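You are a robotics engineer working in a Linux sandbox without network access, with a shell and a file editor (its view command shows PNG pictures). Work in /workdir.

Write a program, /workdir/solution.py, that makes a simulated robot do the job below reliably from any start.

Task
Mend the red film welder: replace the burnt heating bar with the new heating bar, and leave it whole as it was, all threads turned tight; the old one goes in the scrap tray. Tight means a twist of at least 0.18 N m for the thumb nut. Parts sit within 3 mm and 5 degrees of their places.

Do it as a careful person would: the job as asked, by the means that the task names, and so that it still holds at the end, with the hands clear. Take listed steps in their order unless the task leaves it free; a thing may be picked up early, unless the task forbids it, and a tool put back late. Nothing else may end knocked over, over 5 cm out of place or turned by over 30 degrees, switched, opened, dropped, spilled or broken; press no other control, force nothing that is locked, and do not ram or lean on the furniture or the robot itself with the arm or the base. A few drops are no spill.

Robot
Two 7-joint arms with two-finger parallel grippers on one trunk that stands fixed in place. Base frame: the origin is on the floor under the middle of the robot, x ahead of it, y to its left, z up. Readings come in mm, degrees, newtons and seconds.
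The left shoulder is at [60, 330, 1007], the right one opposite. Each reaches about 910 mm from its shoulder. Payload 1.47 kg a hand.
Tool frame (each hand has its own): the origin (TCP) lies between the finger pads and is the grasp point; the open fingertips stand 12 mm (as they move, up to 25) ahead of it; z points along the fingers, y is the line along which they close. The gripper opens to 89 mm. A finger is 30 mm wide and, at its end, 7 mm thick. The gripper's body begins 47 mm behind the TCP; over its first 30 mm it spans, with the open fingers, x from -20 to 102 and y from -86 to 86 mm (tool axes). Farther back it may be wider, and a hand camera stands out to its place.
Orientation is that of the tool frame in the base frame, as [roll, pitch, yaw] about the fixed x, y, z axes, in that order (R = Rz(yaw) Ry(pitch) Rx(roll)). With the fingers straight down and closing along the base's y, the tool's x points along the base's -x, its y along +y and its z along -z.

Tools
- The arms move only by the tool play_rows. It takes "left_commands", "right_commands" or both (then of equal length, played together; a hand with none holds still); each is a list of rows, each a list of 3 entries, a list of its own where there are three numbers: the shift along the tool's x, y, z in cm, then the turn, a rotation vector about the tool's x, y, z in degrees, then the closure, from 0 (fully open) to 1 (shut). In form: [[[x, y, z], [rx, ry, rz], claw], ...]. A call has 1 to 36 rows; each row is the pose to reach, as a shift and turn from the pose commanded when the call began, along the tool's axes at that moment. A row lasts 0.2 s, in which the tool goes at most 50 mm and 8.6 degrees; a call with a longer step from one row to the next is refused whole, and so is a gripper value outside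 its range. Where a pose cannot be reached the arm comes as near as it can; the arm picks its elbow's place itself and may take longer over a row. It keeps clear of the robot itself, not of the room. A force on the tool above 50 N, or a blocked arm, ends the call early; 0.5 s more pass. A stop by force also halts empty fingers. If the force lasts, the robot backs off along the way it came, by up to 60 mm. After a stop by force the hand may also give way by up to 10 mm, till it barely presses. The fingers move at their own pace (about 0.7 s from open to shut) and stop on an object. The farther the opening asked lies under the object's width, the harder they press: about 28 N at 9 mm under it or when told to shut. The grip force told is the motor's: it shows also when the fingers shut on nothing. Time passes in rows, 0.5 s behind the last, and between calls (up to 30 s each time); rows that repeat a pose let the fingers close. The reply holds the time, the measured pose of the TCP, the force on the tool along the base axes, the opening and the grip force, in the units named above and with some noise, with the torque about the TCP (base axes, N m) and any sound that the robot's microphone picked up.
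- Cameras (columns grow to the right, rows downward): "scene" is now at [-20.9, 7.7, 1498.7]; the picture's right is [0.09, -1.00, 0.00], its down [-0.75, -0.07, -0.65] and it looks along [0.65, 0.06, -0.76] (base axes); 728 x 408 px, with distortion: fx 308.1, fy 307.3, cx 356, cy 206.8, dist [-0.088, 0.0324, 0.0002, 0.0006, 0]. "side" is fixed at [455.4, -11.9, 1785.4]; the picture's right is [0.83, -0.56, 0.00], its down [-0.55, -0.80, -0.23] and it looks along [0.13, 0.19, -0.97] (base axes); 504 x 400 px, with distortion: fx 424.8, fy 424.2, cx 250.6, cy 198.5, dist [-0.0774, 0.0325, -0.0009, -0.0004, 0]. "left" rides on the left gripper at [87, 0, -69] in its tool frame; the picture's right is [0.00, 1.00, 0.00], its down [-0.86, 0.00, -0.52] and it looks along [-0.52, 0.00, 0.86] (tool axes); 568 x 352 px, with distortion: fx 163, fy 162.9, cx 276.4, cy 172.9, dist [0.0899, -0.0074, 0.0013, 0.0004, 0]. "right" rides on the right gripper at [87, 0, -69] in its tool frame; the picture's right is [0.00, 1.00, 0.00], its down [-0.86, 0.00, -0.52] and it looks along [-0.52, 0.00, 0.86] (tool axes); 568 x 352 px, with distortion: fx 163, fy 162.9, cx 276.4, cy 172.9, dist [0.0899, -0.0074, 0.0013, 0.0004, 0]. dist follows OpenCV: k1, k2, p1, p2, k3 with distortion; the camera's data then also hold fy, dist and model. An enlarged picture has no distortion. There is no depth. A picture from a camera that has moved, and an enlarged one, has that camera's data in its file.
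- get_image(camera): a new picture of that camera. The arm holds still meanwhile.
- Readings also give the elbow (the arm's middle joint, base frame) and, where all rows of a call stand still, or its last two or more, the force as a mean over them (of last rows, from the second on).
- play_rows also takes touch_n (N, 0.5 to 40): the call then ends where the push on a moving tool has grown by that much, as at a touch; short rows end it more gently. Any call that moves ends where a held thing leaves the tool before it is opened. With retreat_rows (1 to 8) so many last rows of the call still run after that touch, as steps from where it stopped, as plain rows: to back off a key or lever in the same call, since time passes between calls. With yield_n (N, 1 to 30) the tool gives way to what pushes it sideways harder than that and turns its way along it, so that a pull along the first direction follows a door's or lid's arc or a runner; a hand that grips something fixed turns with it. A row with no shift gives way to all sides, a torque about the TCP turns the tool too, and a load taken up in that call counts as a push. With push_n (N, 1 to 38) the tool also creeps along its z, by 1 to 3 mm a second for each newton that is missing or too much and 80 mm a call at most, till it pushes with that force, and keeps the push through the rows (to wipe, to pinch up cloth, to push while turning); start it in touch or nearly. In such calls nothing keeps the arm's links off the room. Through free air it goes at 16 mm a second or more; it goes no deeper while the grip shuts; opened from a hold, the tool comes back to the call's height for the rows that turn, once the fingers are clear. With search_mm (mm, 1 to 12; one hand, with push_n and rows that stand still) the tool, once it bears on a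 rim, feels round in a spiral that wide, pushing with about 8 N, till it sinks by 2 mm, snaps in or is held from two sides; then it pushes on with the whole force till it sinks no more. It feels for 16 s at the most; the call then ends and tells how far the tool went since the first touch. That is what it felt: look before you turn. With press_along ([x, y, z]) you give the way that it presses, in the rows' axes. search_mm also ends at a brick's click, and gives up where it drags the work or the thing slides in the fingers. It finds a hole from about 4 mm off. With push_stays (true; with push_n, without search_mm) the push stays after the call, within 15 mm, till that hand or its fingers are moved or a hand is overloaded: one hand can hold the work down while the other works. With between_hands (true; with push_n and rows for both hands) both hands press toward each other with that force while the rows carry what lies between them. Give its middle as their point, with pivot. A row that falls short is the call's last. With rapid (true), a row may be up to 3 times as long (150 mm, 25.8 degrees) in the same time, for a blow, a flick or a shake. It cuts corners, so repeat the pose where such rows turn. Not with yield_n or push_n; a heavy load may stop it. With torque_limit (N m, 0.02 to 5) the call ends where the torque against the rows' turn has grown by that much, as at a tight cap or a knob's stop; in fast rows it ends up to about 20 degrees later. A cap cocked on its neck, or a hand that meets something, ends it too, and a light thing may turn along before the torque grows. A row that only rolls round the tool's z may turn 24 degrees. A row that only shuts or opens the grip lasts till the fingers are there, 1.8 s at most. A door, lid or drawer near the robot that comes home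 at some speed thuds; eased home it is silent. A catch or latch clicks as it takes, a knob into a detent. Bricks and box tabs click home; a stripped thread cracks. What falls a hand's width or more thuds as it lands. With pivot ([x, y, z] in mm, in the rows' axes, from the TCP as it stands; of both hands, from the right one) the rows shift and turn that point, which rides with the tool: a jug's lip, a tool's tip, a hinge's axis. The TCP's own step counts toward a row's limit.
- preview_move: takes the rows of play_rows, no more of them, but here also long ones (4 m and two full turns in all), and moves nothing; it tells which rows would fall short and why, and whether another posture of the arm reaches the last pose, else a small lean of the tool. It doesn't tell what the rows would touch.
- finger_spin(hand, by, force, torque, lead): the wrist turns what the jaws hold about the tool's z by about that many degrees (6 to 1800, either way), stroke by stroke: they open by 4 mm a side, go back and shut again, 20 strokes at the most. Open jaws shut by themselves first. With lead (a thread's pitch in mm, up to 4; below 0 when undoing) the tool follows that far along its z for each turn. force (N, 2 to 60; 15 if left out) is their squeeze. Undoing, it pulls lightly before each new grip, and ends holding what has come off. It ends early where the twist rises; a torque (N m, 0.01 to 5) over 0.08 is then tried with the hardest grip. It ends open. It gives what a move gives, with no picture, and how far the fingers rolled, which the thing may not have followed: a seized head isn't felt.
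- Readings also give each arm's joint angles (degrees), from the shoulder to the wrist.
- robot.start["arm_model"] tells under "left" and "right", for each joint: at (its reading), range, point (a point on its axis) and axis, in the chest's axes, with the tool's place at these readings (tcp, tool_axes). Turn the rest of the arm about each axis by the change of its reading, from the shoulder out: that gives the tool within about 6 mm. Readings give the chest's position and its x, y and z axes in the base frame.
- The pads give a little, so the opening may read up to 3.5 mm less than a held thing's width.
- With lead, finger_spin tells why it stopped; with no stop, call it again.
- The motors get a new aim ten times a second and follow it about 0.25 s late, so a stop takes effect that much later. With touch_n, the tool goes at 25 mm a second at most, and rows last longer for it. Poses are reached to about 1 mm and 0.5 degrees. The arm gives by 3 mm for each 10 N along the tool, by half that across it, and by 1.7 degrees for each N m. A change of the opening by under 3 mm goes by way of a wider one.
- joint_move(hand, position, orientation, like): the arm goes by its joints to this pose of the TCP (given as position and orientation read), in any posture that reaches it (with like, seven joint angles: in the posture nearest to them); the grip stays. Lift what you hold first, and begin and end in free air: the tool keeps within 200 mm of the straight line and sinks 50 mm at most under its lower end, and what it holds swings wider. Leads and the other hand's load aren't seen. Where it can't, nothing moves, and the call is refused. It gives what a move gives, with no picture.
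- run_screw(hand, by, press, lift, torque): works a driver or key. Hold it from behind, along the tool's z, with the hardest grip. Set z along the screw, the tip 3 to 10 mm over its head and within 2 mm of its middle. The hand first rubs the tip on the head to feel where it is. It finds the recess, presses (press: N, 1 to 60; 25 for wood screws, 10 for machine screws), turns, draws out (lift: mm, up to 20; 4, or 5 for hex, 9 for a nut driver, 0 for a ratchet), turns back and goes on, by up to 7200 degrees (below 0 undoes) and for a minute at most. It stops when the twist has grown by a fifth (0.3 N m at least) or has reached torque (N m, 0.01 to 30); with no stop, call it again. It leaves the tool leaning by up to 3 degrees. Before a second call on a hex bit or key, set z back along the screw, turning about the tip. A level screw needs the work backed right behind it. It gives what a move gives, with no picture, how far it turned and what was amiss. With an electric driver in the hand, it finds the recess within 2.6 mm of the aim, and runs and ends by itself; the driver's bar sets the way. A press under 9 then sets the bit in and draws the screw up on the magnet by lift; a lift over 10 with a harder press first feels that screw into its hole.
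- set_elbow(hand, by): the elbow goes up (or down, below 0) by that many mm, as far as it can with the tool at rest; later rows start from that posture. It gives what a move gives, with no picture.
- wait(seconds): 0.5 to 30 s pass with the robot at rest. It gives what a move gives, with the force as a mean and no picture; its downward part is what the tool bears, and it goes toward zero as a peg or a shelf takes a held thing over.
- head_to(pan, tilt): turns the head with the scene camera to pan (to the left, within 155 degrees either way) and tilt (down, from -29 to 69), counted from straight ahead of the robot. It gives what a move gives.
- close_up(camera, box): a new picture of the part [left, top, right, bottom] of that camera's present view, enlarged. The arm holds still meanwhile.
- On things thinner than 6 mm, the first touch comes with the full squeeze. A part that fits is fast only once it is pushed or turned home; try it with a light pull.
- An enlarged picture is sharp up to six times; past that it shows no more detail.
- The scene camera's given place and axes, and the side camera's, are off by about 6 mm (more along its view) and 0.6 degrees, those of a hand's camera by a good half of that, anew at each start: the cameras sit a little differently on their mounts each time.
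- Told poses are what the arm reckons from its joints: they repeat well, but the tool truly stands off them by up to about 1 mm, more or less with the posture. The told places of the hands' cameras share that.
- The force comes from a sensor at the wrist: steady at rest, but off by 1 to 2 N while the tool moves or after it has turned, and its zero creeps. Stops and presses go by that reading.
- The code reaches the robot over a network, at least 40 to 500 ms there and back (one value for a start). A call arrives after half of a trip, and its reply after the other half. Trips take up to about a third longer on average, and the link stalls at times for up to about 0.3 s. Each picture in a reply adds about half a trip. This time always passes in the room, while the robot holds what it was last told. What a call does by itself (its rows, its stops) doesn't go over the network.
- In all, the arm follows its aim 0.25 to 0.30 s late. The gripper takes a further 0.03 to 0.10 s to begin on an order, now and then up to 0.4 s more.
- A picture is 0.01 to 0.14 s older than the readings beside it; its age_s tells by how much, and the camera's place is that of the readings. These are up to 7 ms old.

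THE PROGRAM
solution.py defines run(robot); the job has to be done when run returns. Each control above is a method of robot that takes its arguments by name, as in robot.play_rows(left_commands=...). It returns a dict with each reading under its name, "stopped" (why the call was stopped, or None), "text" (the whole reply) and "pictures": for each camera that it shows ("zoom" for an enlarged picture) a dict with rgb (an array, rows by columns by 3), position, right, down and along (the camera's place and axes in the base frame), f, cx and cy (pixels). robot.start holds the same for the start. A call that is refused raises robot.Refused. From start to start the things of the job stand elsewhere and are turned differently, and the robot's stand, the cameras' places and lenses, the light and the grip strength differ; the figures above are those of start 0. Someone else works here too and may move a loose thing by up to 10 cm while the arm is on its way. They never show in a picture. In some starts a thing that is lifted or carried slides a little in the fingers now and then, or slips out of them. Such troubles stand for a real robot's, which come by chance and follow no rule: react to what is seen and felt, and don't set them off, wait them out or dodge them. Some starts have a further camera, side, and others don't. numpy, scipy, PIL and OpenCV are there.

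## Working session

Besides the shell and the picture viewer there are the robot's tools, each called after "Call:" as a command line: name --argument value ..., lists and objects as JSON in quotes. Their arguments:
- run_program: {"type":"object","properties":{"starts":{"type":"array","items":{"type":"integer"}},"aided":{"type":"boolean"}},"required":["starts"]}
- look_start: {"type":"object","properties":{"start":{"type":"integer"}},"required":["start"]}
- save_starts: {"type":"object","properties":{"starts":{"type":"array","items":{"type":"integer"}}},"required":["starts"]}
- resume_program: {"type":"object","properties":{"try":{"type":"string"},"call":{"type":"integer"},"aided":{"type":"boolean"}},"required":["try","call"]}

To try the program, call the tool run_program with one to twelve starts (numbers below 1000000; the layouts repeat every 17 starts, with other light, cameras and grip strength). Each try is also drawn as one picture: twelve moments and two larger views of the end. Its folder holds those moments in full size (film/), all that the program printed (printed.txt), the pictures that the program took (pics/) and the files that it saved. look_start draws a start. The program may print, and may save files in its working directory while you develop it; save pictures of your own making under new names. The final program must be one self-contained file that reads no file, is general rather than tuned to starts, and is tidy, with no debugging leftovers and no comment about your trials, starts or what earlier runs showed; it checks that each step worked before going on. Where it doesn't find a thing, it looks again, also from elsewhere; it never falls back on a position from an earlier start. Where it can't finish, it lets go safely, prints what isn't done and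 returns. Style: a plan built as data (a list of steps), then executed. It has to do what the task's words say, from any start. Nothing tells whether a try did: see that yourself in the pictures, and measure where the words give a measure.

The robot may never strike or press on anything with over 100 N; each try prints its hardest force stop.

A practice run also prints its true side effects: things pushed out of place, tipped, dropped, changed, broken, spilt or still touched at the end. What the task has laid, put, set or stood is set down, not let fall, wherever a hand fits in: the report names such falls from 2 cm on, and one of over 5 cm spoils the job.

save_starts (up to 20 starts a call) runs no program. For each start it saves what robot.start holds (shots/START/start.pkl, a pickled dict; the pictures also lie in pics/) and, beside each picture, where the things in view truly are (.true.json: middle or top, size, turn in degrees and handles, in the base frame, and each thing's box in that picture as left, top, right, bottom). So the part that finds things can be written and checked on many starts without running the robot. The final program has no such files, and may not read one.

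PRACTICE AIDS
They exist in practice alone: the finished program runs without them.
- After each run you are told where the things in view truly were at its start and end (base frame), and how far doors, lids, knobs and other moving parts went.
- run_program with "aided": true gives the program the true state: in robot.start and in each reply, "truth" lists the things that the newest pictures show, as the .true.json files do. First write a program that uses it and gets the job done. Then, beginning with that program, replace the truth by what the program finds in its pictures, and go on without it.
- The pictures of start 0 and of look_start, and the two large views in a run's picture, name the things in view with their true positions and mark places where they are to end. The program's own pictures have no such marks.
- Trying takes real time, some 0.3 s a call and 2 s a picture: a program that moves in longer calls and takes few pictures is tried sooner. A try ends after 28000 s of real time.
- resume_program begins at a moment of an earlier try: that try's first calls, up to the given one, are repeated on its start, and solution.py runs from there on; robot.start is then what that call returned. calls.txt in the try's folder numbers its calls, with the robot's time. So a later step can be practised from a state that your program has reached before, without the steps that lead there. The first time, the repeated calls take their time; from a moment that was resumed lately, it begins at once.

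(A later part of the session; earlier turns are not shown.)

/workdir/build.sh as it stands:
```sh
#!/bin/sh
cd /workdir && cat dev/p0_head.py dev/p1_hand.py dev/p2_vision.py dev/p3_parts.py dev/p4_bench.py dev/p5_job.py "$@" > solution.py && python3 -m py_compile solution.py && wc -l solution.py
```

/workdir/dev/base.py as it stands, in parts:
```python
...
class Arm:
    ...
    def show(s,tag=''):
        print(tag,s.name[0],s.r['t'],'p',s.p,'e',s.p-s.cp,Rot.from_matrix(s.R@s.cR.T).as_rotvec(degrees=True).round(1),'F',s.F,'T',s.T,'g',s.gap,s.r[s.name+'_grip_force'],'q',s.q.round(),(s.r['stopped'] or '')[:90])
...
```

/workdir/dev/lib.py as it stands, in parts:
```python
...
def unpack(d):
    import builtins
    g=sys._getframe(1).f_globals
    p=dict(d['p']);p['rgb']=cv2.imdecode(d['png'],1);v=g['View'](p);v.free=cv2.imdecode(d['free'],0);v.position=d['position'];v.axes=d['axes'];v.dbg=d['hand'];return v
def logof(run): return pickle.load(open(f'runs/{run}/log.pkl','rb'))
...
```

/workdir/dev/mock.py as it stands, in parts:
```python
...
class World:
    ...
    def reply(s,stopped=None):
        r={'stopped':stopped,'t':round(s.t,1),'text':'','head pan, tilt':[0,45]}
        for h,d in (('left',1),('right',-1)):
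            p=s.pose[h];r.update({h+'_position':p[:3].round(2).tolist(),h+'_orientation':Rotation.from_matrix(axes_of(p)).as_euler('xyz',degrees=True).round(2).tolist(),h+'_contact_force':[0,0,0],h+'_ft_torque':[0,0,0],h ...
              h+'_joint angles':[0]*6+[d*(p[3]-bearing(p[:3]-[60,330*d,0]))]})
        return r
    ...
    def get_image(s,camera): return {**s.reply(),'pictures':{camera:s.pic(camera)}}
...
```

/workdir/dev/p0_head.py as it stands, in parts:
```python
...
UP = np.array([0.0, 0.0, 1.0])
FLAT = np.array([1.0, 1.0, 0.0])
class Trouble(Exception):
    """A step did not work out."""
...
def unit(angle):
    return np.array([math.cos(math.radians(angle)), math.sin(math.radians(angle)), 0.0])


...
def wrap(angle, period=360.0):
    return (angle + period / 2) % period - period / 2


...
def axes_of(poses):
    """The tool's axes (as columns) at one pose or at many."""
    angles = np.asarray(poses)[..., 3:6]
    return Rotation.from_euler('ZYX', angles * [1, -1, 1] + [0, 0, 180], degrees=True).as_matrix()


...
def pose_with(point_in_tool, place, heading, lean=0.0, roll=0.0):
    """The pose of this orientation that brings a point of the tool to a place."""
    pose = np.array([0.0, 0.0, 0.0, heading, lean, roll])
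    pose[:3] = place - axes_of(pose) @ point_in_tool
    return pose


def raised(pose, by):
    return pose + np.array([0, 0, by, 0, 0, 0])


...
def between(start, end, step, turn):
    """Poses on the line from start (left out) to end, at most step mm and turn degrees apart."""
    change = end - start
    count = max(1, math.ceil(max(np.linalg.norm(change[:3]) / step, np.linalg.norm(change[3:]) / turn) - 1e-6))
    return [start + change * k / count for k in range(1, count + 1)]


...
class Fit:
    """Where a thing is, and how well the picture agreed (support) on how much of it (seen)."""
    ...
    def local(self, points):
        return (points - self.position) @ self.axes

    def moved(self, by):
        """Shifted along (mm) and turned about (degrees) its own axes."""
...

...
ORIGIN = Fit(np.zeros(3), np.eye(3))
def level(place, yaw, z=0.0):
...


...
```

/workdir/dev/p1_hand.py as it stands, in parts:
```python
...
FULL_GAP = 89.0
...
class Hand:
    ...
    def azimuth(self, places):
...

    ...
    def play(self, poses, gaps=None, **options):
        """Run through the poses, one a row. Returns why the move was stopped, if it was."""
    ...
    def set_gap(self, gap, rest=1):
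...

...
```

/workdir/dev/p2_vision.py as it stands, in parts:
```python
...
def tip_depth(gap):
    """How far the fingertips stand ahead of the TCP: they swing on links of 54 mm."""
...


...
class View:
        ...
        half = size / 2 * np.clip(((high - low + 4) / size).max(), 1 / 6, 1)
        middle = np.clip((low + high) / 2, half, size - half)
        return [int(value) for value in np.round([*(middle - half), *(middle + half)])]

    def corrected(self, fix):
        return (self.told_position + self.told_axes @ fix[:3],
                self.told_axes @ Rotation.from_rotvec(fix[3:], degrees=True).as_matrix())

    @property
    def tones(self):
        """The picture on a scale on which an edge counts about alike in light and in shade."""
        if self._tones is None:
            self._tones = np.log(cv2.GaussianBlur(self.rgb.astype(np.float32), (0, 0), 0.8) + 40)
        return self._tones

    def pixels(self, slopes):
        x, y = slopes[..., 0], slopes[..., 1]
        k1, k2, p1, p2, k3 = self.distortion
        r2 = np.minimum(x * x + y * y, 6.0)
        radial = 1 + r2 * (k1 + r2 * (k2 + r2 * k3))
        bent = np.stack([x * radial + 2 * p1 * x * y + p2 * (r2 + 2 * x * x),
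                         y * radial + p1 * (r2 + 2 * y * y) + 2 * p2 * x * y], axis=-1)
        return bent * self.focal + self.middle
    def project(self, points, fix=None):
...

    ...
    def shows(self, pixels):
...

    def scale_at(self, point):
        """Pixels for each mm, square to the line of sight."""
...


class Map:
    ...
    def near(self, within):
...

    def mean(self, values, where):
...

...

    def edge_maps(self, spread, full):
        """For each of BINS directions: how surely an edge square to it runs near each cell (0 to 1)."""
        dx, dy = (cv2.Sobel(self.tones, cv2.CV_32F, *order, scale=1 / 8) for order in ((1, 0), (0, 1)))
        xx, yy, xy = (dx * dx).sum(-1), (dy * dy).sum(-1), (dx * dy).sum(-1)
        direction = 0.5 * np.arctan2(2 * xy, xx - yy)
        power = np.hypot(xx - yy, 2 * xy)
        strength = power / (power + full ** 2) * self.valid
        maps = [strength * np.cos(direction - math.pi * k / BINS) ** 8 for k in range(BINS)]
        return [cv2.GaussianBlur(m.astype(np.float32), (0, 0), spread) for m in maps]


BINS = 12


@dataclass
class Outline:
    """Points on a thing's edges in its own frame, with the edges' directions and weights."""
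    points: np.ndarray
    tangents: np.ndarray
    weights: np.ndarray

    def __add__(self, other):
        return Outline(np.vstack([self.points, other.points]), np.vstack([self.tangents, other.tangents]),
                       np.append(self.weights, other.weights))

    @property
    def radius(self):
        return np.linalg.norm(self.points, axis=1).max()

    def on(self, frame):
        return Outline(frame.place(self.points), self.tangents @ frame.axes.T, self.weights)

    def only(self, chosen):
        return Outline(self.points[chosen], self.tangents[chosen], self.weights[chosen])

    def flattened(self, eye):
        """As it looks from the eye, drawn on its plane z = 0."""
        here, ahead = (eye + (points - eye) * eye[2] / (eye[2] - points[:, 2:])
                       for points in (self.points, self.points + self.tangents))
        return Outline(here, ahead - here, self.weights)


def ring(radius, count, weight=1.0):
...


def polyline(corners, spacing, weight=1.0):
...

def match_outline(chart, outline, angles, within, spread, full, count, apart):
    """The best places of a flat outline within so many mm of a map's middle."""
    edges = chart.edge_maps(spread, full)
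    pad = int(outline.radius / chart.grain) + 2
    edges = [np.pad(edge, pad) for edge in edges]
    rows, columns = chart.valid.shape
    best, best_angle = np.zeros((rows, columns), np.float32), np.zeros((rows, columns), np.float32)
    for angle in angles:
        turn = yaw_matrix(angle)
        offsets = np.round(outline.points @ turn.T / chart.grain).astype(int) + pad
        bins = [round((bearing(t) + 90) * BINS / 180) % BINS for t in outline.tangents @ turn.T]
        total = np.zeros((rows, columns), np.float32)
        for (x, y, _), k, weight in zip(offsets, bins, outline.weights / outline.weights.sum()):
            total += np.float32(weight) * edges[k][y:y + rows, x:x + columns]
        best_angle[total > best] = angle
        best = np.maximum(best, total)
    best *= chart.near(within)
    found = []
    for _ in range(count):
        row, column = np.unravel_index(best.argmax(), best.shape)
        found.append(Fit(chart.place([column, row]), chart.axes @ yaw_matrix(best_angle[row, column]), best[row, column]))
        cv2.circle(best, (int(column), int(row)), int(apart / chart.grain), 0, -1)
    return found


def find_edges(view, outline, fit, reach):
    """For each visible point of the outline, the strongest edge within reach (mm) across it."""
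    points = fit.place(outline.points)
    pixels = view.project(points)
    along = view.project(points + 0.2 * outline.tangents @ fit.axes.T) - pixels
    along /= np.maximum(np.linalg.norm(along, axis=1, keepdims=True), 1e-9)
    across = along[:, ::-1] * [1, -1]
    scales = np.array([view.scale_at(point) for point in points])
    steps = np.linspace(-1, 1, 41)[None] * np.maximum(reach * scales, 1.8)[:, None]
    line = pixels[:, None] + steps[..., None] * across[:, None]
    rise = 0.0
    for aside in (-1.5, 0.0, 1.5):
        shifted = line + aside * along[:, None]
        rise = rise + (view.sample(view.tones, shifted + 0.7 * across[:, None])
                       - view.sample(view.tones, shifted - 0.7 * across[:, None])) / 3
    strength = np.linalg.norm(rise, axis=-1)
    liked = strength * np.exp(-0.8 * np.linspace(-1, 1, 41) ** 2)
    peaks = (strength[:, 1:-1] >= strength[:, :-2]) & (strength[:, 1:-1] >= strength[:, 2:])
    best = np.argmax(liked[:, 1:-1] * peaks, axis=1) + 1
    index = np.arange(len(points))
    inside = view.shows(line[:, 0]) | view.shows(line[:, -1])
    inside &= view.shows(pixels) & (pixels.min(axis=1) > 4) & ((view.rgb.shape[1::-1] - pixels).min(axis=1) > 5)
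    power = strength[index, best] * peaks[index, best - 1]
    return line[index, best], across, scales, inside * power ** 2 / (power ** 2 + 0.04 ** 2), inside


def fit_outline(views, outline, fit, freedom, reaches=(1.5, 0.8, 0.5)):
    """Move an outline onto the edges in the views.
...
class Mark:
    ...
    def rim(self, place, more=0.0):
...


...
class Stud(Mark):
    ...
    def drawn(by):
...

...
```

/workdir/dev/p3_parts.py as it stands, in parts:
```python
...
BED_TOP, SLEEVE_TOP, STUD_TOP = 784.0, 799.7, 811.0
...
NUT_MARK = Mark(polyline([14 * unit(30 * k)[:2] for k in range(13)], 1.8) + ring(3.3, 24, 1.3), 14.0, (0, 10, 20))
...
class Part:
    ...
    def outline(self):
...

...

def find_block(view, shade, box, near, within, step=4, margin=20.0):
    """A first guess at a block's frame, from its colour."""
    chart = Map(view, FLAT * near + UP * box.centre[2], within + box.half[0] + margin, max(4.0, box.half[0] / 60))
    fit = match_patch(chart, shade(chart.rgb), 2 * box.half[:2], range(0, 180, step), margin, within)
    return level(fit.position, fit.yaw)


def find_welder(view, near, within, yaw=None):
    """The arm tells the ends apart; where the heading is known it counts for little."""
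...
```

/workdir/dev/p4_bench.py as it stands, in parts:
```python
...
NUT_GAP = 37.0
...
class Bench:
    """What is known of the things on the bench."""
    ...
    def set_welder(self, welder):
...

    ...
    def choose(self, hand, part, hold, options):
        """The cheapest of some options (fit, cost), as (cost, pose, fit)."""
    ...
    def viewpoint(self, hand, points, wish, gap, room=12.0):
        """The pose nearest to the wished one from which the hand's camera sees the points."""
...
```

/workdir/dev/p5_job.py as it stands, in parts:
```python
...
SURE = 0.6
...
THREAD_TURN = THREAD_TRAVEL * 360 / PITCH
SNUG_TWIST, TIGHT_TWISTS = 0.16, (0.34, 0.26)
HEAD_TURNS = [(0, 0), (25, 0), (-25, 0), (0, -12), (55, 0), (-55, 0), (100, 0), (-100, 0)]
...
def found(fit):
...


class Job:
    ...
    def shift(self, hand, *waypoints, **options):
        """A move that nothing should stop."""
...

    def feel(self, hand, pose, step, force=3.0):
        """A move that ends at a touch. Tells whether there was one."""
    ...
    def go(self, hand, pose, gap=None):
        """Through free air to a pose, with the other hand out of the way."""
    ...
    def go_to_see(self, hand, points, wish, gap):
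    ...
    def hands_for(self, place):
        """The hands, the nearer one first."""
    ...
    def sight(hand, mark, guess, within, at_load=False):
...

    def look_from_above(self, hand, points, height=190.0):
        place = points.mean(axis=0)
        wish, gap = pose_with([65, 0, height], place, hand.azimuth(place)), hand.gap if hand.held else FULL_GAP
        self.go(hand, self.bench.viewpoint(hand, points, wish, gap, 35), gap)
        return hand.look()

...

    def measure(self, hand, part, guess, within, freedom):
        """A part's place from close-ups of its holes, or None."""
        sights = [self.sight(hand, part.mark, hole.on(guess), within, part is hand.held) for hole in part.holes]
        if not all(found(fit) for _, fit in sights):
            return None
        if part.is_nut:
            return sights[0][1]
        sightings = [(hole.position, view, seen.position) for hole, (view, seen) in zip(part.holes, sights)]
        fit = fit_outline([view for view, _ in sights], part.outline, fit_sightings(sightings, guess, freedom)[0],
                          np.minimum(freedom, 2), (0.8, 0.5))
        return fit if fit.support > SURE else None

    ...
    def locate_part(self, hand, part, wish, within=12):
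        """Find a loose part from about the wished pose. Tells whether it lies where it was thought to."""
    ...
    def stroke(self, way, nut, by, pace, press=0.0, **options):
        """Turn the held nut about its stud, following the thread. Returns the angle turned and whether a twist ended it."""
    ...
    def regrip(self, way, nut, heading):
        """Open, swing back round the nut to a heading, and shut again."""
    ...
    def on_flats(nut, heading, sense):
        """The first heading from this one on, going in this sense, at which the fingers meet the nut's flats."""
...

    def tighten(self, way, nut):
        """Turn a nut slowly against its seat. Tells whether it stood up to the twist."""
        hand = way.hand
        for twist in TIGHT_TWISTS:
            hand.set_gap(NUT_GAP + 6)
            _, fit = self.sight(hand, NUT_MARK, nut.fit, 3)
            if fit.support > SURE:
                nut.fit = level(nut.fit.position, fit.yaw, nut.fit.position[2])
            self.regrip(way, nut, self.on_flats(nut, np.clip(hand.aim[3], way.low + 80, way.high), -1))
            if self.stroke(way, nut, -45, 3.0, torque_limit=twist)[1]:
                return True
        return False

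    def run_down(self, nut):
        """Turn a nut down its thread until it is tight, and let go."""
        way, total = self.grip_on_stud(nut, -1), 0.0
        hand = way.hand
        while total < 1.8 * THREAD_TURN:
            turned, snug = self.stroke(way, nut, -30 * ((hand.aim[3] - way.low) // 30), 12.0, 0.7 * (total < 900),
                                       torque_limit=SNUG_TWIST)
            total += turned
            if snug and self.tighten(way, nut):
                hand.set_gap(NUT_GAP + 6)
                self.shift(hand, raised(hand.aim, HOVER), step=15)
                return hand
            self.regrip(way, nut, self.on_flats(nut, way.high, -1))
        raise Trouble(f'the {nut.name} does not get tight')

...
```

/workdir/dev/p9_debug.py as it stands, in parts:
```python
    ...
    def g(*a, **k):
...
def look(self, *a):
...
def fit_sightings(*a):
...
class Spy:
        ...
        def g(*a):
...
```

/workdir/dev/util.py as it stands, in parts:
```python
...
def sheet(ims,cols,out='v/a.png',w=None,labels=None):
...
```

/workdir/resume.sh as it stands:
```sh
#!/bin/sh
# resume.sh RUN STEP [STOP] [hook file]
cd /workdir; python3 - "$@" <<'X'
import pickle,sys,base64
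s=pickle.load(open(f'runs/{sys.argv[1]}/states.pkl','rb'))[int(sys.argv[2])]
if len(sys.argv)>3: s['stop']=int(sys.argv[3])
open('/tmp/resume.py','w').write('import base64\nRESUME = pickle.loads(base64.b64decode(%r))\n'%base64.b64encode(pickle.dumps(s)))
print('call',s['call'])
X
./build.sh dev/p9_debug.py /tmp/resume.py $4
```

Call:
resume_program --try "017_start7" --call 335 --aided true

```text
start 7: the program ran to its end; ended at 1172 s after 207 calls; force stops 0; side effects: none; picture: runs/019_start7/film.png
truly, at the start (base frame, mm): red film welder middle [720.0, 126.0, 785.0], turned -89.0 degrees; new heating bar middle [724.0, -229.0, 754.0], turned -90.0 degrees; bar cover middle [720.0, 96.0, 796.0], turned -89.0 degrees; thumb nut middle [719.0, 191.0, 807.0], turned -89.0 degrees; thumb nut middle [722.0, 1.0, 807.0], turned -89.0 degrees; burnt heating bar middle [720.0, 96.0, 788.0], turned -89.0 degrees; scrap tray top [585.0, 315.0, 744.0], turned -90.0 degrees; film welder arm middle [717.0, 314.0, 962.0], turned to 112.0 degrees (shut 0.0, open 112.0); scrap tray middle [585.0, 315.0, 752.0], turned -90.0 degrees; welder repair board middle [692.0, 55.0, 740.0], turned -90.0 degrees
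truly, at the end (base frame, mm): red film welder middle [720.0, 127.0, 785.0], turned -89.0 degrees; new heating bar middle [721.0, 97.0, 788.0], turned -89.0 degrees; bar cover middle [720.0, 97.0, 796.0], turned -90.0 degrees; thumb nut middle [719.0, 192.0, 807.0], turned -51.0 degrees; thumb nut middle [721.0, 2.0, 807.0], turned 173.0 degrees; burnt heating bar middle [583.0, 318.0, 748.0], turned -90.0 degrees; scrap tray top [585.0, 315.0, 744.0], turned -90.0 degrees; welder repair board middle [692.0, 56.0, 740.0], turned -90.0 degrees; film welder leaflet middle [994.0, 40.0, 863.0], turned -94.0 degrees; film welder arm middle [717.0, 314.0, 962.0], turned to 112.0 degrees (shut 0.0, open 112.0); scrap tray middle [585.0, 315.0, 752.0], turned -90.0 degrees
truly, parts that move: film welder arm turns from 0 (shut) to 112 (open) degrees: 112 at the start, 112 to 112 on the way, 112 at the end
open [0.01] yaw 9.8 truth [-51.0, 130.0]
-9.4 0.34 [0.15, 0.09, 0.13] gap 27.3
-14.0 0.35 [0.19, 0.21, 0.15] gap 27.3
-19.2 0.34 [0.27, 0.19, 0.12] gap 27.6
-24.3 0.32 [0.15, 0.12, 0.1] gap 27.9
-29.6 0.26 [0.14, 0.1, 0.13] gap 27.9
-34.7 0.18 [0.17, 0.12, 0.1] gap 27.9
open [0.02] yaw 0.1 truth [-51.0, 120.0]
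-18.8 0.42 [0.22, 0.26, 0.04] gap 27.3
-23.9 0.33 [0.16, 0.19, 0.14] gap 27.6
-29.0 0.25 [0.16, 0.13, 0.15] gap 27.9
-34.0 0.22 [0.22, 0.15, 0.15] gap 27.9
-39.0 0.16 [0.16, 0.14, 0.05] gap 27.6
-44.4 0.11 [0.09, 0.13, 0.02] gap 27.3
open [0.04] yaw -2.2 truth [-51.0, 118.0]
-21.1 0.34 [0.27, 0.15, 0.2] gap 27.3
-26.1 0.37 [0.28, 0.15, 0.1] gap 27.6
-31.0 0.23 [0.2, 0.11, 0.13] gap 27.9
-36.7 0.2 [0.12, 0.06, 0.07] gap 27.9
-41.8 0.07 [0.1, 0.07, 0.08] gap 27.6
-46.7 0.17 [0.07, 0.06, 0.11] gap 27.3
open [0.04] yaw -3.6 truth [-51.0, 116.0]
back -74.1 -0.38 [-0.12, -0.08]
back -68.9 -0.37 [-0.12, -0.13]
back -63.9 -0.19 [-0.05, -0.05]
back -58.8 -0.21 [-0.04, 0.01]
back -53.7 -0.15 [-0.04, -0.05]
back -48.3 -0.03 [-0.04, -0.02]
back -43.5 -0.04 [-0.01, 0.01]
back -38.5 -0.01 [0.0, 0.0]
back -33.4 -0.02 [0.01, 0.0]
back -28.5 0.03 [0.04, 0.04]
back -23.4 0.02 [0.04, 0.03]
back -18.4 0.01 [0.02, 0.0]
open [0.03] yaw -6.8 truth [-51.0, 173.0]
The welder is mended.
t=1172
```

```bash
cd /workdir; cat > /tmp/h/drag.py <<'E'
def HOOK(job):
    bench = job.bench
    def truth(hand, name):
        return [(t['centre'], t.get('yaw'), t.get('tilt')) for t in job.robot.get_image(camera=hand.name).get('truth', []) if name in t['name']]
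    for part, name, trials in ((bench.cover, 'cover', ((0, 3, 0), (0, 8, 0), (50, 5, 0), (0, 5, -15), (0, 15, 0))), (bench.outer_nut, 'nut', ((0, 4, 0), (0, 10, 0)))):
        hand = job.hands_for(part.fit.position)[0]; sense = 1
        for gap, push, lean in trials:
            heading = hand.azimuth(part.fit.position); heading += wrap(part.fit.yaw + 90 - heading, 180)
            pose = pose_with([-15 * np.sign(lean) * -1 * (lean != 0), 0, tip_depth(gap)], part.fit.position, heading, lean)
            job.locate_part(hand, part, raised(pose, 50), 20)
            pose = pose_with([15 * (lean < 0), 0, tip_depth(gap)], part.fit.position, heading, lean)
            job.go(hand, raised(pose, 20), gap); before = truth(hand, name)
            job.feel(hand, raised(pose, -4), 2, 2.0)
            way = unit(heading) * 12 * sense; sense = -sense
            poses = between(hand.aim, hand.aim + np.append(way, [0, 0, 0]), 2, 5)
            st = hand.play([hand.aim] * 3 + poses, push_n=push, press_along=(-UP @ axes_of(hand.aim)).tolist())
            print(name, gap, push, lean, st, way, hand.reply[hand.name + '_contact_force'], hand.pose[:3] - pose[:3])
            hand.aim = hand.pose.copy(); job.shift(hand, raised(hand.aim, 40), step=10)
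            print('   ', before, truth(hand, name))
E
./resume.sh 017_start12 5 6 /tmp/h/drag.py
```

```text
call 131
2028 solution.py
```

Call:
resume_program --try "017_start12" --call 131 --aided true

```text
start 12: the program ran to its end; ended at 408 s after 62 calls; force stops 0; side effects: none; picture: runs/020_start12/film.png
truly, at the start (base frame, mm): red film welder middle [681.0, 67.0, 785.0], turned -87.0 degrees; new heating bar middle [701.0, -273.0, 754.0], turned -92.0 degrees; bar cover middle [682.0, 37.0, 796.0], turned -87.0 degrees; thumb nut middle [677.0, 132.0, 807.0], turned -87.0 degrees; thumb nut middle [688.0, -57.0, 807.0], turned -87.0 degrees; burnt heating bar middle [682.0, 37.0, 788.0], turned -87.0 degrees; scrap tray top [582.0, 275.0, 744.0], turned -92.0 degrees; film welder arm middle [670.0, 255.0, 962.0], turned to 112.0 degrees (shut 0.0, open 112.0); scrap tray middle [582.0, 275.0, 752.0], turned -92.0 degrees; welder repair board middle [679.0, 12.0, 740.0], turned -92.0 degrees
truly, at the end (base frame, mm): red film welder middle [680.0, 67.0, 785.0], turned -87.0 degrees; new heating bar middle [701.0, -273.0, 754.0], turned -92.0 degrees; bar cover middle [580.0, -8.0, 744.0], turned -90.0 degrees; thumb nut middle [715.0, 417.0, 747.0], turned 58.0 degrees; thumb nut middle [639.0, -141.0, 747.0], turned 118.0 degrees; burnt heating bar middle [681.0, 37.0, 788.0], turned -87.0 degrees; scrap tray top [582.0, 275.0, 744.0], turned -92.0 degrees; welder repair board middle [679.0, 12.0, 740.0], turned -92.0 degrees; film welder leaflet middle [993.0, -149.0, 863.0], turned -89.0 degrees; scrap tray middle [582.0, 275.0, 752.0], turned -92.0 degrees; film welder arm middle [670.0, 255.0, 962.0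], turned to 112.0 degrees (shut 0.0, open 112.0)
truly, parts that move: film welder arm turns from 0 (shut) to 112 (open) degrees: 112 at the start, 112 to 112 on the way, 112 at the end
cover 0 3 0 None [11.99 -0.39  0.  ] [-1.6, 0.2, 3.9] [12.03 -0.15  1.04]
    [([567.0, -9.0, 744.0], -92.0, 0)] [([579.0, -9.0, 744.0], -93.0, 0)]
cover 0 8 0 None [-11.99   0.4   -0.  ] [2.9, -0.1, 8.5] [-7.61  1.07  1.18]
    [([579.0, -9.0, 744.0], -93.0, 0)] [([567.0, -8.0, 744.0], -91.0, 0)]
cover 50 5 0 None [11.99 -0.57  0.  ] [-2.0, 0.5, 4.4] [11.96  0.74  1.3 ]
    [([567.0, -8.0, 744.0], -91.0, 0)] [([579.0, -7.0, 744.0], -91.0, 0)]
cover 0 5 -15 None [-12.     0.19  -0.  ] [2.0, 0.4, 4.4] [-9.37 -0.01  0.15]
    [([579.0, -7.0, 744.0], -91.0, 0)] [([568.0, -7.0, 744.0], -90.0, 0)]
cover 0 15 0 None [12.   -0.15  0.  ] [-5.6, -0.1, 15.0] [10.81  3.64  0.24]
    [([568.0, -7.0, 744.0], -90.0, 0)] [([580.0, -8.0, 744.0], -90.0, 0)]
nut 0 4 0 None [11.99 -0.36  0.  ] [-2.5, 0.4, 4.9] [11.92  0.88 -0.53]
    [([715.0, 417.0, 747.0], 58.0, 0), ([637.0, -142.0, 747.0], 118.0, 0)] [([715.0, 417.0, 747.0], 58.0, 0), ([649.0, -141.0, 747.0], 118.0, 0)]
nut 0 10 0 None [-11.99   0.46  -0.  ] [4.4, -0.4, 9.6] [-6.74  0.75 -0.33]
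    [([715.0, 417.0, 747.0], 58.0, 0), ([649.0, -141.0, 747.0], 118.0, 0)] [([715.0, 417.0, 747.0], 58.0, 0), ([639.0, -141.0, 747.0], 118.0, 0)]
The welder is mended.
t=408
```

```bash
cd /workdir; cp -r dev dev_bak_1015; ./py <<'E'
from dev.ed import *
sub(J,"SNUG_TWIST, TIGHT_TWISTS = 0.16, (0.34, 0.26)","SNUG_TWIST, TIGHT_TWIST, AIMED_TWIST, HARDEST_TWIST = 0.16, 0.18, 0.26, 0.55")
cut(J,"    def tighten(self, way, nut):","    def run_down(",'''    def nut_turned(self, hand, nut, since):
        """Open the fingers and see how far the nut has gone down from this heading."""
        hand.set_gap(NUT_GAP + 6)
        _, fit = self.sight(hand, NUT_MARK, nut.fit, 3)
        if fit.support > SURE:
            nut.fit = level(nut.fit.position, fit.yaw, nut.fit.position[2])
        return wrap(since - nut.fit.yaw, 30)

    def tighten(self, way, nut):
        """Turn a nut against its seat in short strokes, until it stands up to their twist. Tells whether it does."""
        hand, twists = way.hand, []
        self.nut_turned(hand, nut, 0)
        for _ in range(7):
            before, idle = nut.fit.yaw, hand.twist
            self.regrip(way, nut, self.on_flats(nut, np.clip(hand.aim[3] + 15, way.low + 45, way.high), -1))
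            self.stroke(way, nut, -9, 3.0, torque_limit=HARDEST_TWIST)
            twists.append(hand.twist - idle)
            if self.nut_turned(hand, nut, before) < 3 and twists[-1] > AIMED_TWIST:
                return True
            if len(twists) > 1 and max(twists[-2:]) < 0.1:
                return False
        return np.median(twists[-3:]) > TIGHT_TWIST

''')
sub(H,'''    @property
    def load(self):''','''    @property
    def twist(self):
        """The torque on the tool about the upright, counterclockwise."""
        return self.reply[self.name + '_ft_torque'][2]

    @property
    def load(self):''')
cut(J,"    def look_from_above(","    def measure(self",'''    def look_from_above(self, hand, points, height=190.0, beyond=0.0):
        place = points.mean(axis=0)
        wish, gap = pose_with([65 - beyond, 0, height], place, hand.azimuth(place)), hand.gap if hand.held else FULL_GAP
        self.go(hand, self.bench.viewpoint(hand, points, wish, gap, 35), gap)
        return hand.look()

    def sight_welder(self, hand, nuts, guess, within, freedom):
        """Take the welder's place from close-ups of these nuts' studs. Tells whether they showed and agreed."""
        bench, sightings, fits = self.bench, [], []
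        for mark, at in map(bench.stud_mark, nuts):
            view, fit = self.sight(hand, mark, at.on(guess), within)
            if not found(fit):
                return False
            sightings, fits = sightings + [(at.position, view, fit.position)], fits + [fit]
        welder, miss = fit_sightings(sightings, guess, freedom)
        if miss > 0.8:
            return False
        bench.set_welder(level(welder.position, welder.yaw))
        for nut, fit in zip(nuts, fits):
            if nut.lies == 'welder':
                nut.fit = Fit(nut.fit.position, fit.axes)
        return True

    def refind_welder(self, hand):
        """Find the welder from high above. Its colour only gives hints: a place counts where both studs show."""
        known = self.bench.welder
        for height, beyond in ((150, 20), (200, 70), (230, -30)):
            view = self.look_from_above(hand, known.place([(x, 0, BED_TOP) for x in (-130, 119)]), height, beyond)
            hint = find_welder(view, known.position, 150, known.yaw)
            for guess in [known] + [hint.moved([along, 0, 0, 0, 0, 0]) for along in (0, 40, -40, 80)]:
                if self.sight_welder(hand, self.bench.nuts, guess, 25, np.array([20, 20, 3, 0, 0, 5])):
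                    return
        raise Trouble('the welder is not where it was')

    def locate_welder(self, hand, nuts, wish):
        """Find the welder closely, by the tops of these nuts' studs, from about the wished pose."""
        bench = self.bench
        freedom = np.array([20, 20, 1, 0, 0, 5] if len(nuts) > 1 else [20, 20, 0, 0, 0, 0])
        for within in (5, 14, 14):
            before = bench.welder
            rims = [mark.rim(at.on(before).position, 5) for mark, at in map(bench.stud_mark, nuts)]
            self.go_to_see(hand, np.vstack(rims), wish, 60.0)
            if self.sight_welder(hand, nuts, before, within, freedom):
                return
            if within > 5:
                self.refind_welder(hand)
                wish = np.append(bench.welder.place(before.local(wish[:3])), wish[3:])
        raise Trouble('the studs cannot be made out')

''')
E
grep -n "def measure" -A14 dev/p5_job.py | head -30; grep -n "HELD new\|HELD thumb\|HELD outer" -B7 runs/017_start2/trace.txt | grep "truth\|HELD\| c[0-9]" | sed 's/  */ /g' | cut -c1-150 | head -30
```

```text
182:    def measure(self, hand, part, guess, within, freedom):
183-        """A part's place from close-ups of its holes, or None."""
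184-        sights = [self.sight(hand, part.mark, hole.on(guess), within, part is hand.held) for hole in part.holes]
185-        if not all(found(fit) for _, fit in sights):
186-            return None
187-        if part.is_nut:
188-            return sights[0][1]
189-        sightings = [(hole.position, view, seen.position) for hole, (view, seen) in zip(part.holes, sights)]
190-        fit = fit_outline([view for view, _ in sights], part.outline, fit_sightings(sightings, guess, freedom)[0],
191-                          np.minimum(freedom, 2), (0.8, 0.5))
192-        return fit if fit.support > SURE else None
193-
194:    def measure_held(self, hand):
195-        """See where the part now lies in the fingers."""
196-        for within in (6, 25):
197-            fit = self.measure(hand, hand.held, hand.hold.on(hand.frame), within, np.array([8, 0.5, 2, 0, 3, 0.5]))
198-            if fit:
199-                hand.hold = fit.within(hand.frame)
200-                return
201-
202:    def measure_in_space(self, hand, part, guess):
203-        """From two sides: the place of a part that may lie at any height and tilt, or None."""
204-        sightings = []
205-        for turn in (-40, 40):
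206-            wish = pose_with([45, 0, 90], guess.position, hand.azimuth(guess.position) + turn * hand.side)
207-            self.go_to_see(hand, part.rims(guess, 12), wish, 70.0)
208-            for hole in part.holes:
209-                view, fit = self.sight(hand, part.mark, hole.on(guess), 22)
210-                if not found(fit):
211-                    return None
184- 285.2 truth thumb nut [692.0, 541.0, 785.0] 0.0 1
185- 285.2 truth blue plug [808.0, 822.0, 736.0] -90.0 90
188- 285.2 truth thumb nut [692.0, 540.0, 785.0] 0.0 1
191: 285.2 HELD outer [-2.6 -0.5 -3.3] t0.1
427: 538.0 HELD new [-7.7 0.4 -0.7] t2.3
461: 591.6 HELD new :unseen
497: 648.2 HELD new :unseen
530: 704.6 HELD new :unseen
588: 735.7 HELD new :unseen
608: 755.6 HELD new :unseen
```

```bash
cd /workdir; ./py <<'E'
from dev.lib import *
load('p0_head','p2_vision','p1_hand','p3_parts')
ims=[]
for run,ii in (('017_start2',(42,43)),('017_start11',(44,45,23,24)),('017_start5',(47,48))):
    L=logof(run)
    for i in ii:
        a=L[i][2]; v=unpack(a[1]); mark=globals()[a[0]]
        ims.append(drawn(v,mark.outline,[Fit(*L[i][3][1:3]),Fit(*a[2][1:3])]))
sheet(ims,2,w=500)
E
```

```text
(no output)
```

View /workdir/v/a.png

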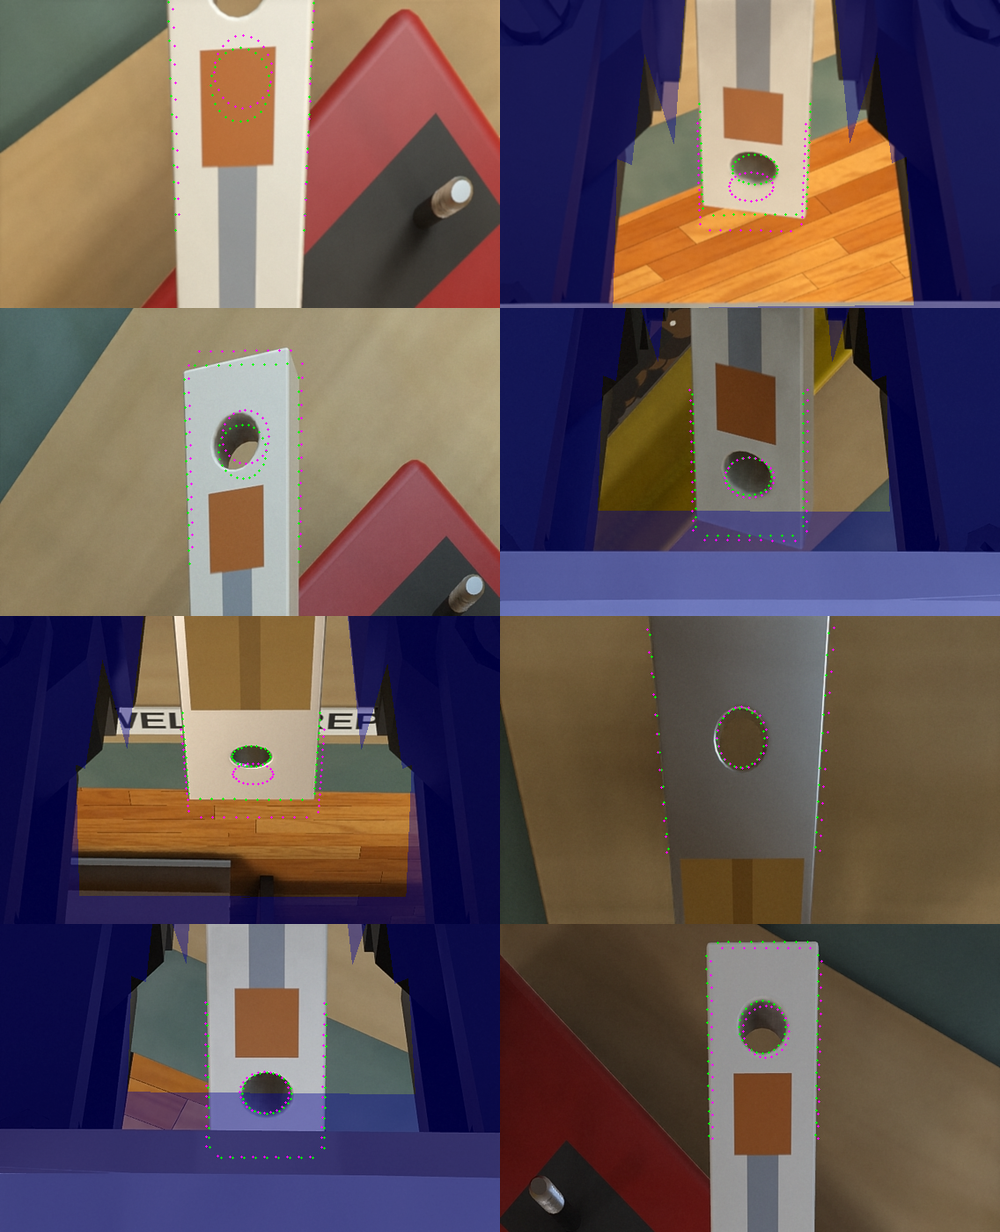

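```bash
cd /workdir; ./py <<'E'
from dev.ed import *
# edge maps as a function, shared by maps and views
cut(V,"    def edge_maps(self, spread, full):","@dataclass\nclass Outline:",'''
BINS = 12


def edge_maps(tones, valid, full):
    """For each of BINS directions: how surely an edge square to it runs through each cell (0 to 1)."""
    dx, dy = (cv2.Sobel(tones, cv2.CV_32F, *order, scale=1 / 8) for order in ((1, 0), (0, 1)))
    xx, yy, xy = (dx * dx).sum(-1), (dy * dy).sum(-1), (dx * dy).sum(-1)
    direction = 0.5 * np.arctan2(2 * xy, xx - yy)
    power = np.hypot(xx - yy, 2 * xy)
    strength = power / (power + full ** 2) * valid
    return [(strength * np.cos(direction - math.pi * k / BINS) ** 8).astype(np.float32) for k in range(BINS)]


''')
sub(V,'''    edges = chart.edge_maps(spread, full)
    pad = int(outline.radius / chart.grain) + 2
    edges = [np.pad(edge, pad) for edge in edges]
''','''    pad = int(outline.radius / chart.grain) + 2
    edges = [np.pad(cv2.GaussianBlur(edge, (0, 0), spread), pad) for edge in edge_maps(chart.tones, chart.valid, full)]
''')
sub(V,'''    def flattened(self, eye):''','''    def shown(self, eye):
        """Which points are not hidden from the eye by the thing itself."""
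        return np.ones(len(self.points), bool)

    def flattened(self, eye):''')
sub(V,'''def match_outline(''','''@dataclass
class Wire(Outline):
    """All the edges of a solid, each with the outward normals of the two faces that meet there."""
    faces: np.ndarray

    def shown(self, eye):
        facing = np.einsum('...j,mkj->...mk', eye, self.faces) > np.einsum('mj,mkj->mk', self.points, self.faces)
        blunt = np.abs(np.sum(self.faces[:, 0] * self.faces[:, 1], axis=1) - 0.75) < 0.2
        return facing.any(axis=-1) & ~(blunt & facing.all(axis=-1))


def prism(corners, height, holes):
    """An upright prism with holes through it. Its frame lies in the top face."""
    corners = np.array([(x, y, 0.0) for x, y in corners])
    sides = np.roll(corners, -1, axis=0) - corners
    normals = np.cross(sides, UP) / np.linalg.norm(sides, axis=1, keepdims=True)
    pieces = [(Outline(corner - np.outer([0.3, 0.7], UP * height), np.array([UP, UP]), np.ones(2)), before, after)
              for corner, before, after in zip(corners, np.roll(normals, 1, axis=0), normals)]
    for face, plane in ((UP, ORIGIN), (-UP, level((0, 0), 0, -height))):
        pieces += [(hole.on(plane), face, face) for hole in holes]
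        pieces += [(polyline([corner[:2], (corner + side)[:2]], np.linalg.norm(side) ** 0.5).on(plane), face, normal)
                   for corner, side, normal in zip(corners, sides, normals)]
    whole = sum((piece for piece, _, _ in pieces[1:]), pieces[0][0])
    faces = [(first, second) for piece, first, second in pieces for _ in piece.points]
    return Wire(whole.points, whole.tangents, whole.weights, np.array(faces))


def match_outline(''')
sub(V,"    inside = view.shows(line[:, 0]) | view.shows(line[:, -1])\n","    inside = (view.shows(line[:, 0]) | view.shows(line[:, -1])) & outline.shown(fit.local(view.position))\n")
sub(V,'''@dataclass
class Mark:''','''class EdgeField:
    """How near the places of a view are to edges of each direction, blurred by so many mm at some spot."""
    UNSEEN = 0.3

    def __init__(self, view, spot, blur):
        self.view, self.shrink = view, min(1.0, 2.5 / blur / view.scale_at(spot))
        tones, free = (cv2.resize(image, None, fx=self.shrink, fy=self.shrink, interpolation=cv2.INTER_AREA)
                       for image in (view.tones, view.free))
        reach = blur * self.shrink * view.scale_at(spot)
        disc = cv2.getStructuringElement(cv2.MORPH_ELLIPSE, (int(reach) | 1,) * 2)
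        maps = [cv2.GaussianBlur(cv2.dilate(edge, disc), (0, 0), 0.6 * reach) for edge in edge_maps(tones, free, 0.03)]
        self.maps = np.pad(np.where(free, maps, self.UNSEEN), ((0, 0), (1, 1), (1, 1)), constant_values=self.UNSEEN)

    def agreement(self, wire, positions, axes):
        """For each of many poses: how well the edges that show lie on those of the view."""
        shown = wire.shown(np.einsum('nj,nji->ni', self.view.position - positions, axes))
        pose, point = np.nonzero(shown)
        points = positions[pose] + np.einsum('nij,nj->ni', axes[pose], wire.points[point])
        pixels = self.view.project(points)
        along = self.view.project(points + np.einsum('nij,nj->ni', axes[pose], wire.tangents[point])) - pixels
        bins = np.round(np.arctan2(along[:, 0], -along[:, 1]) * BINS / math.pi).astype(int) % BINS
        cells = np.clip((pixels + 0.5) * self.shrink + 1, 0, np.array(self.maps.shape[:0:-1]) - 1).astype(int)
        return np.bincount(pose, self.maps[bins, cells[:, 1], cells[:, 0]], len(positions)) / shown.sum(axis=1)


def stirred(positions, axes, steps):
    """Many poses, each shifted along and turned about its own axes."""
    return (positions + np.einsum('...ij,...j->...i', axes, steps[:, :3]),
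            axes @ Rotation.from_rotvec(steps[:, 3:], degrees=True).as_matrix())


def search_pose(views, wire, positions, axes, possible):
    """From many poses that a solid may have, the one at which its edges lie best on those in the views."""
    random, spot, tries = np.random.default_rng(0), positions.mean(axis=0), 50
    levers = np.append(np.ones(3), [57.3 / np.linalg.norm(np.cross(wire.points, axis), axis=1).max() for axis in np.eye(3)])

    def merits(positions, axes):
        return sum(field.agreement(wire, positions, axes) for field in fields) * possible(positions, axes)

    for blur, keep in ((3.0, 80), (1.5, 24), (0.8, 8)):
        fields = [EdgeField(view, spot, blur) for view in views]
        best = np.argsort(-merits(positions, axes))[:keep]
        positions, axes = positions[best], axes[best]
        for _ in range(3):
            sizes = np.tile(np.linspace(0, 1.5 * blur, tries), keep)
            steps = random.normal(size=(keep * tries, 6)) * np.outer(sizes, levers) * (random.random((keep * tries, 6)) < 0.6)
            positions, axes = stirred(positions.repeat(tries, axis=0), axes.repeat(tries, axis=0), steps)
            best = merits(positions, axes).reshape(keep, tries).argmax(axis=1) + tries * np.arange(keep)
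            positions, axes = positions[best], axes[best]
    fits = [fit_outline(views, wire, Fit(*pose), 2 * levers, (1.0, 0.7, 0.5)) for pose in zip(positions, axes)]
    return max(fits, key=lambda fit: fit.support * min(fit.seen, 0.4))


@dataclass
class Mark:''')

sub(P,'''    @property
    def box(self):''','''    @property
    def wire(self):
        length, width, height = self.size
        if self.is_nut:
            return prism([length / 2 * unit(angle)[:2] for angle in range(0, 360, 30)], height, [ring(3.3, 12)])
        corners = np.array([(1, 1), (-1, 1), (-1, -1), (1, -1)]) * [length / 2, width / 2]
        return prism(corners, height, [ring(3.8, 12).on(hole) for hole in self.holes])

    @property
    def box(self):''')
sub(P,'''def find_block(''','''def fallen_poses(part, near, floors, count):
    """Many ways in which a part may have come to rest about a place: flat, on its side or leaning."""
    random = np.random.default_rng(0)

    def either(*choices):
        return np.choose(random.integers(len(choices), size=count), [random.uniform(*choice, count) for choice in choices])

    if part.is_nut:
        shifts, turns = (14, 14), [either((0, 360)), np.zeros(count), either((0, 0), (90, 90), (0, 90))]
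    else:
        shifts = (35, 20)
        turns = [random.normal(0, 3, count), either((0, 0), (-22, 22)), either((0, 0), (0, 0), (90, 90), (-45, 45), (-90, 90))]
    axes = near.axes @ Rotation.from_euler('ZYX', np.column_stack(turns), degrees=True).as_matrix()
    centres = FLAT * near.place(random.uniform(-1, 1, (count, 3)) * [*shifts, 0])
    centres[:, 2] = np.abs(axes[:, 2]) @ part.box.half + either((floors[0],) * 2, (0, 0)).clip(0) 
    return centres + axes[:, :, 2] * part.size[2] / 2, axes


def find_block(''')
sub(P,'''    centres[:, 2] = np.abs(axes[:, 2]) @ part.box.half + either((floors[0],) * 2, (0, 0)).clip(0) 
''','''    centres[:, 2] = np.abs(axes[:, 2]) @ part.box.half + random.choice(floors, count)
''')
E
./py <<'E'
from dev.lib import *
load('p0_head','p2_vision','p1_hand','p3_parts','p4_bench')
b=Bench()
ims=[]
for run,ii,part in (('017_start2',(44,45),b.new_bar),('017_start11',(46,47),b.new_bar),('017_start11',(25,26),b.cover),('017_start5',(49,50),b.new_bar),('017_start8',(31,32),b.cover),('017_start7',(24,25),b.cover)):
    L=logof(run)
    vs=[unpack(L[i][2][1]) for i in ii]; g=Fit(*L[ii[0]][2][2][1:3]).moved([-95,0,0,0,0,0])
    rnd=np.random.default_rng(0); t=time.time()
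    pos,ax=stirred(g.position,g.axes,rnd.normal(size=(3000,6))*[10,0.3,2.5,9,2.5,0.2])
    f=search_pose(vs,part.wire,pos,ax,lambda p,a:1)
    d=f.within(g); print(run,d.position,Rotation.from_matrix(d.axes).as_rotvec(degrees=True),'%.2f %.2f'%(f.support,f.seen),'%.1fs'%(time.time()-t))
    ims+=[drawn(v,part.wire.only(part.wire.shown(f.local(v.position))),[f]) for v in vs]
sheet(ims,4,w=420)
E
```

```text
017_start2 [7.86 0.13 2.89] [-6.71 -0.72  0.27] 0.89 0.31 3.1s
017_start11 [ 0.3   1.   -1.54] [-16.03   0.46   0.42] 0.89 0.37 3.1s
017_start11 [ 0.21  0.16 -3.71] [ 0.29 -0.04  0.07] 0.84 0.33 2.3s
017_start5 [ 0.15 -0.22  0.93] [0.21 0.47 0.27] 0.99 0.28 2.3s
017_start8 [-0.18  0.17 -2.82] [ 0.05  1.61 -0.  ] 0.97 0.28 2.5s
017_start7 [ 1.05  0.35 -3.32] [ 0.21 -0.76  0.32] 0.84 0.21 3.2s
```

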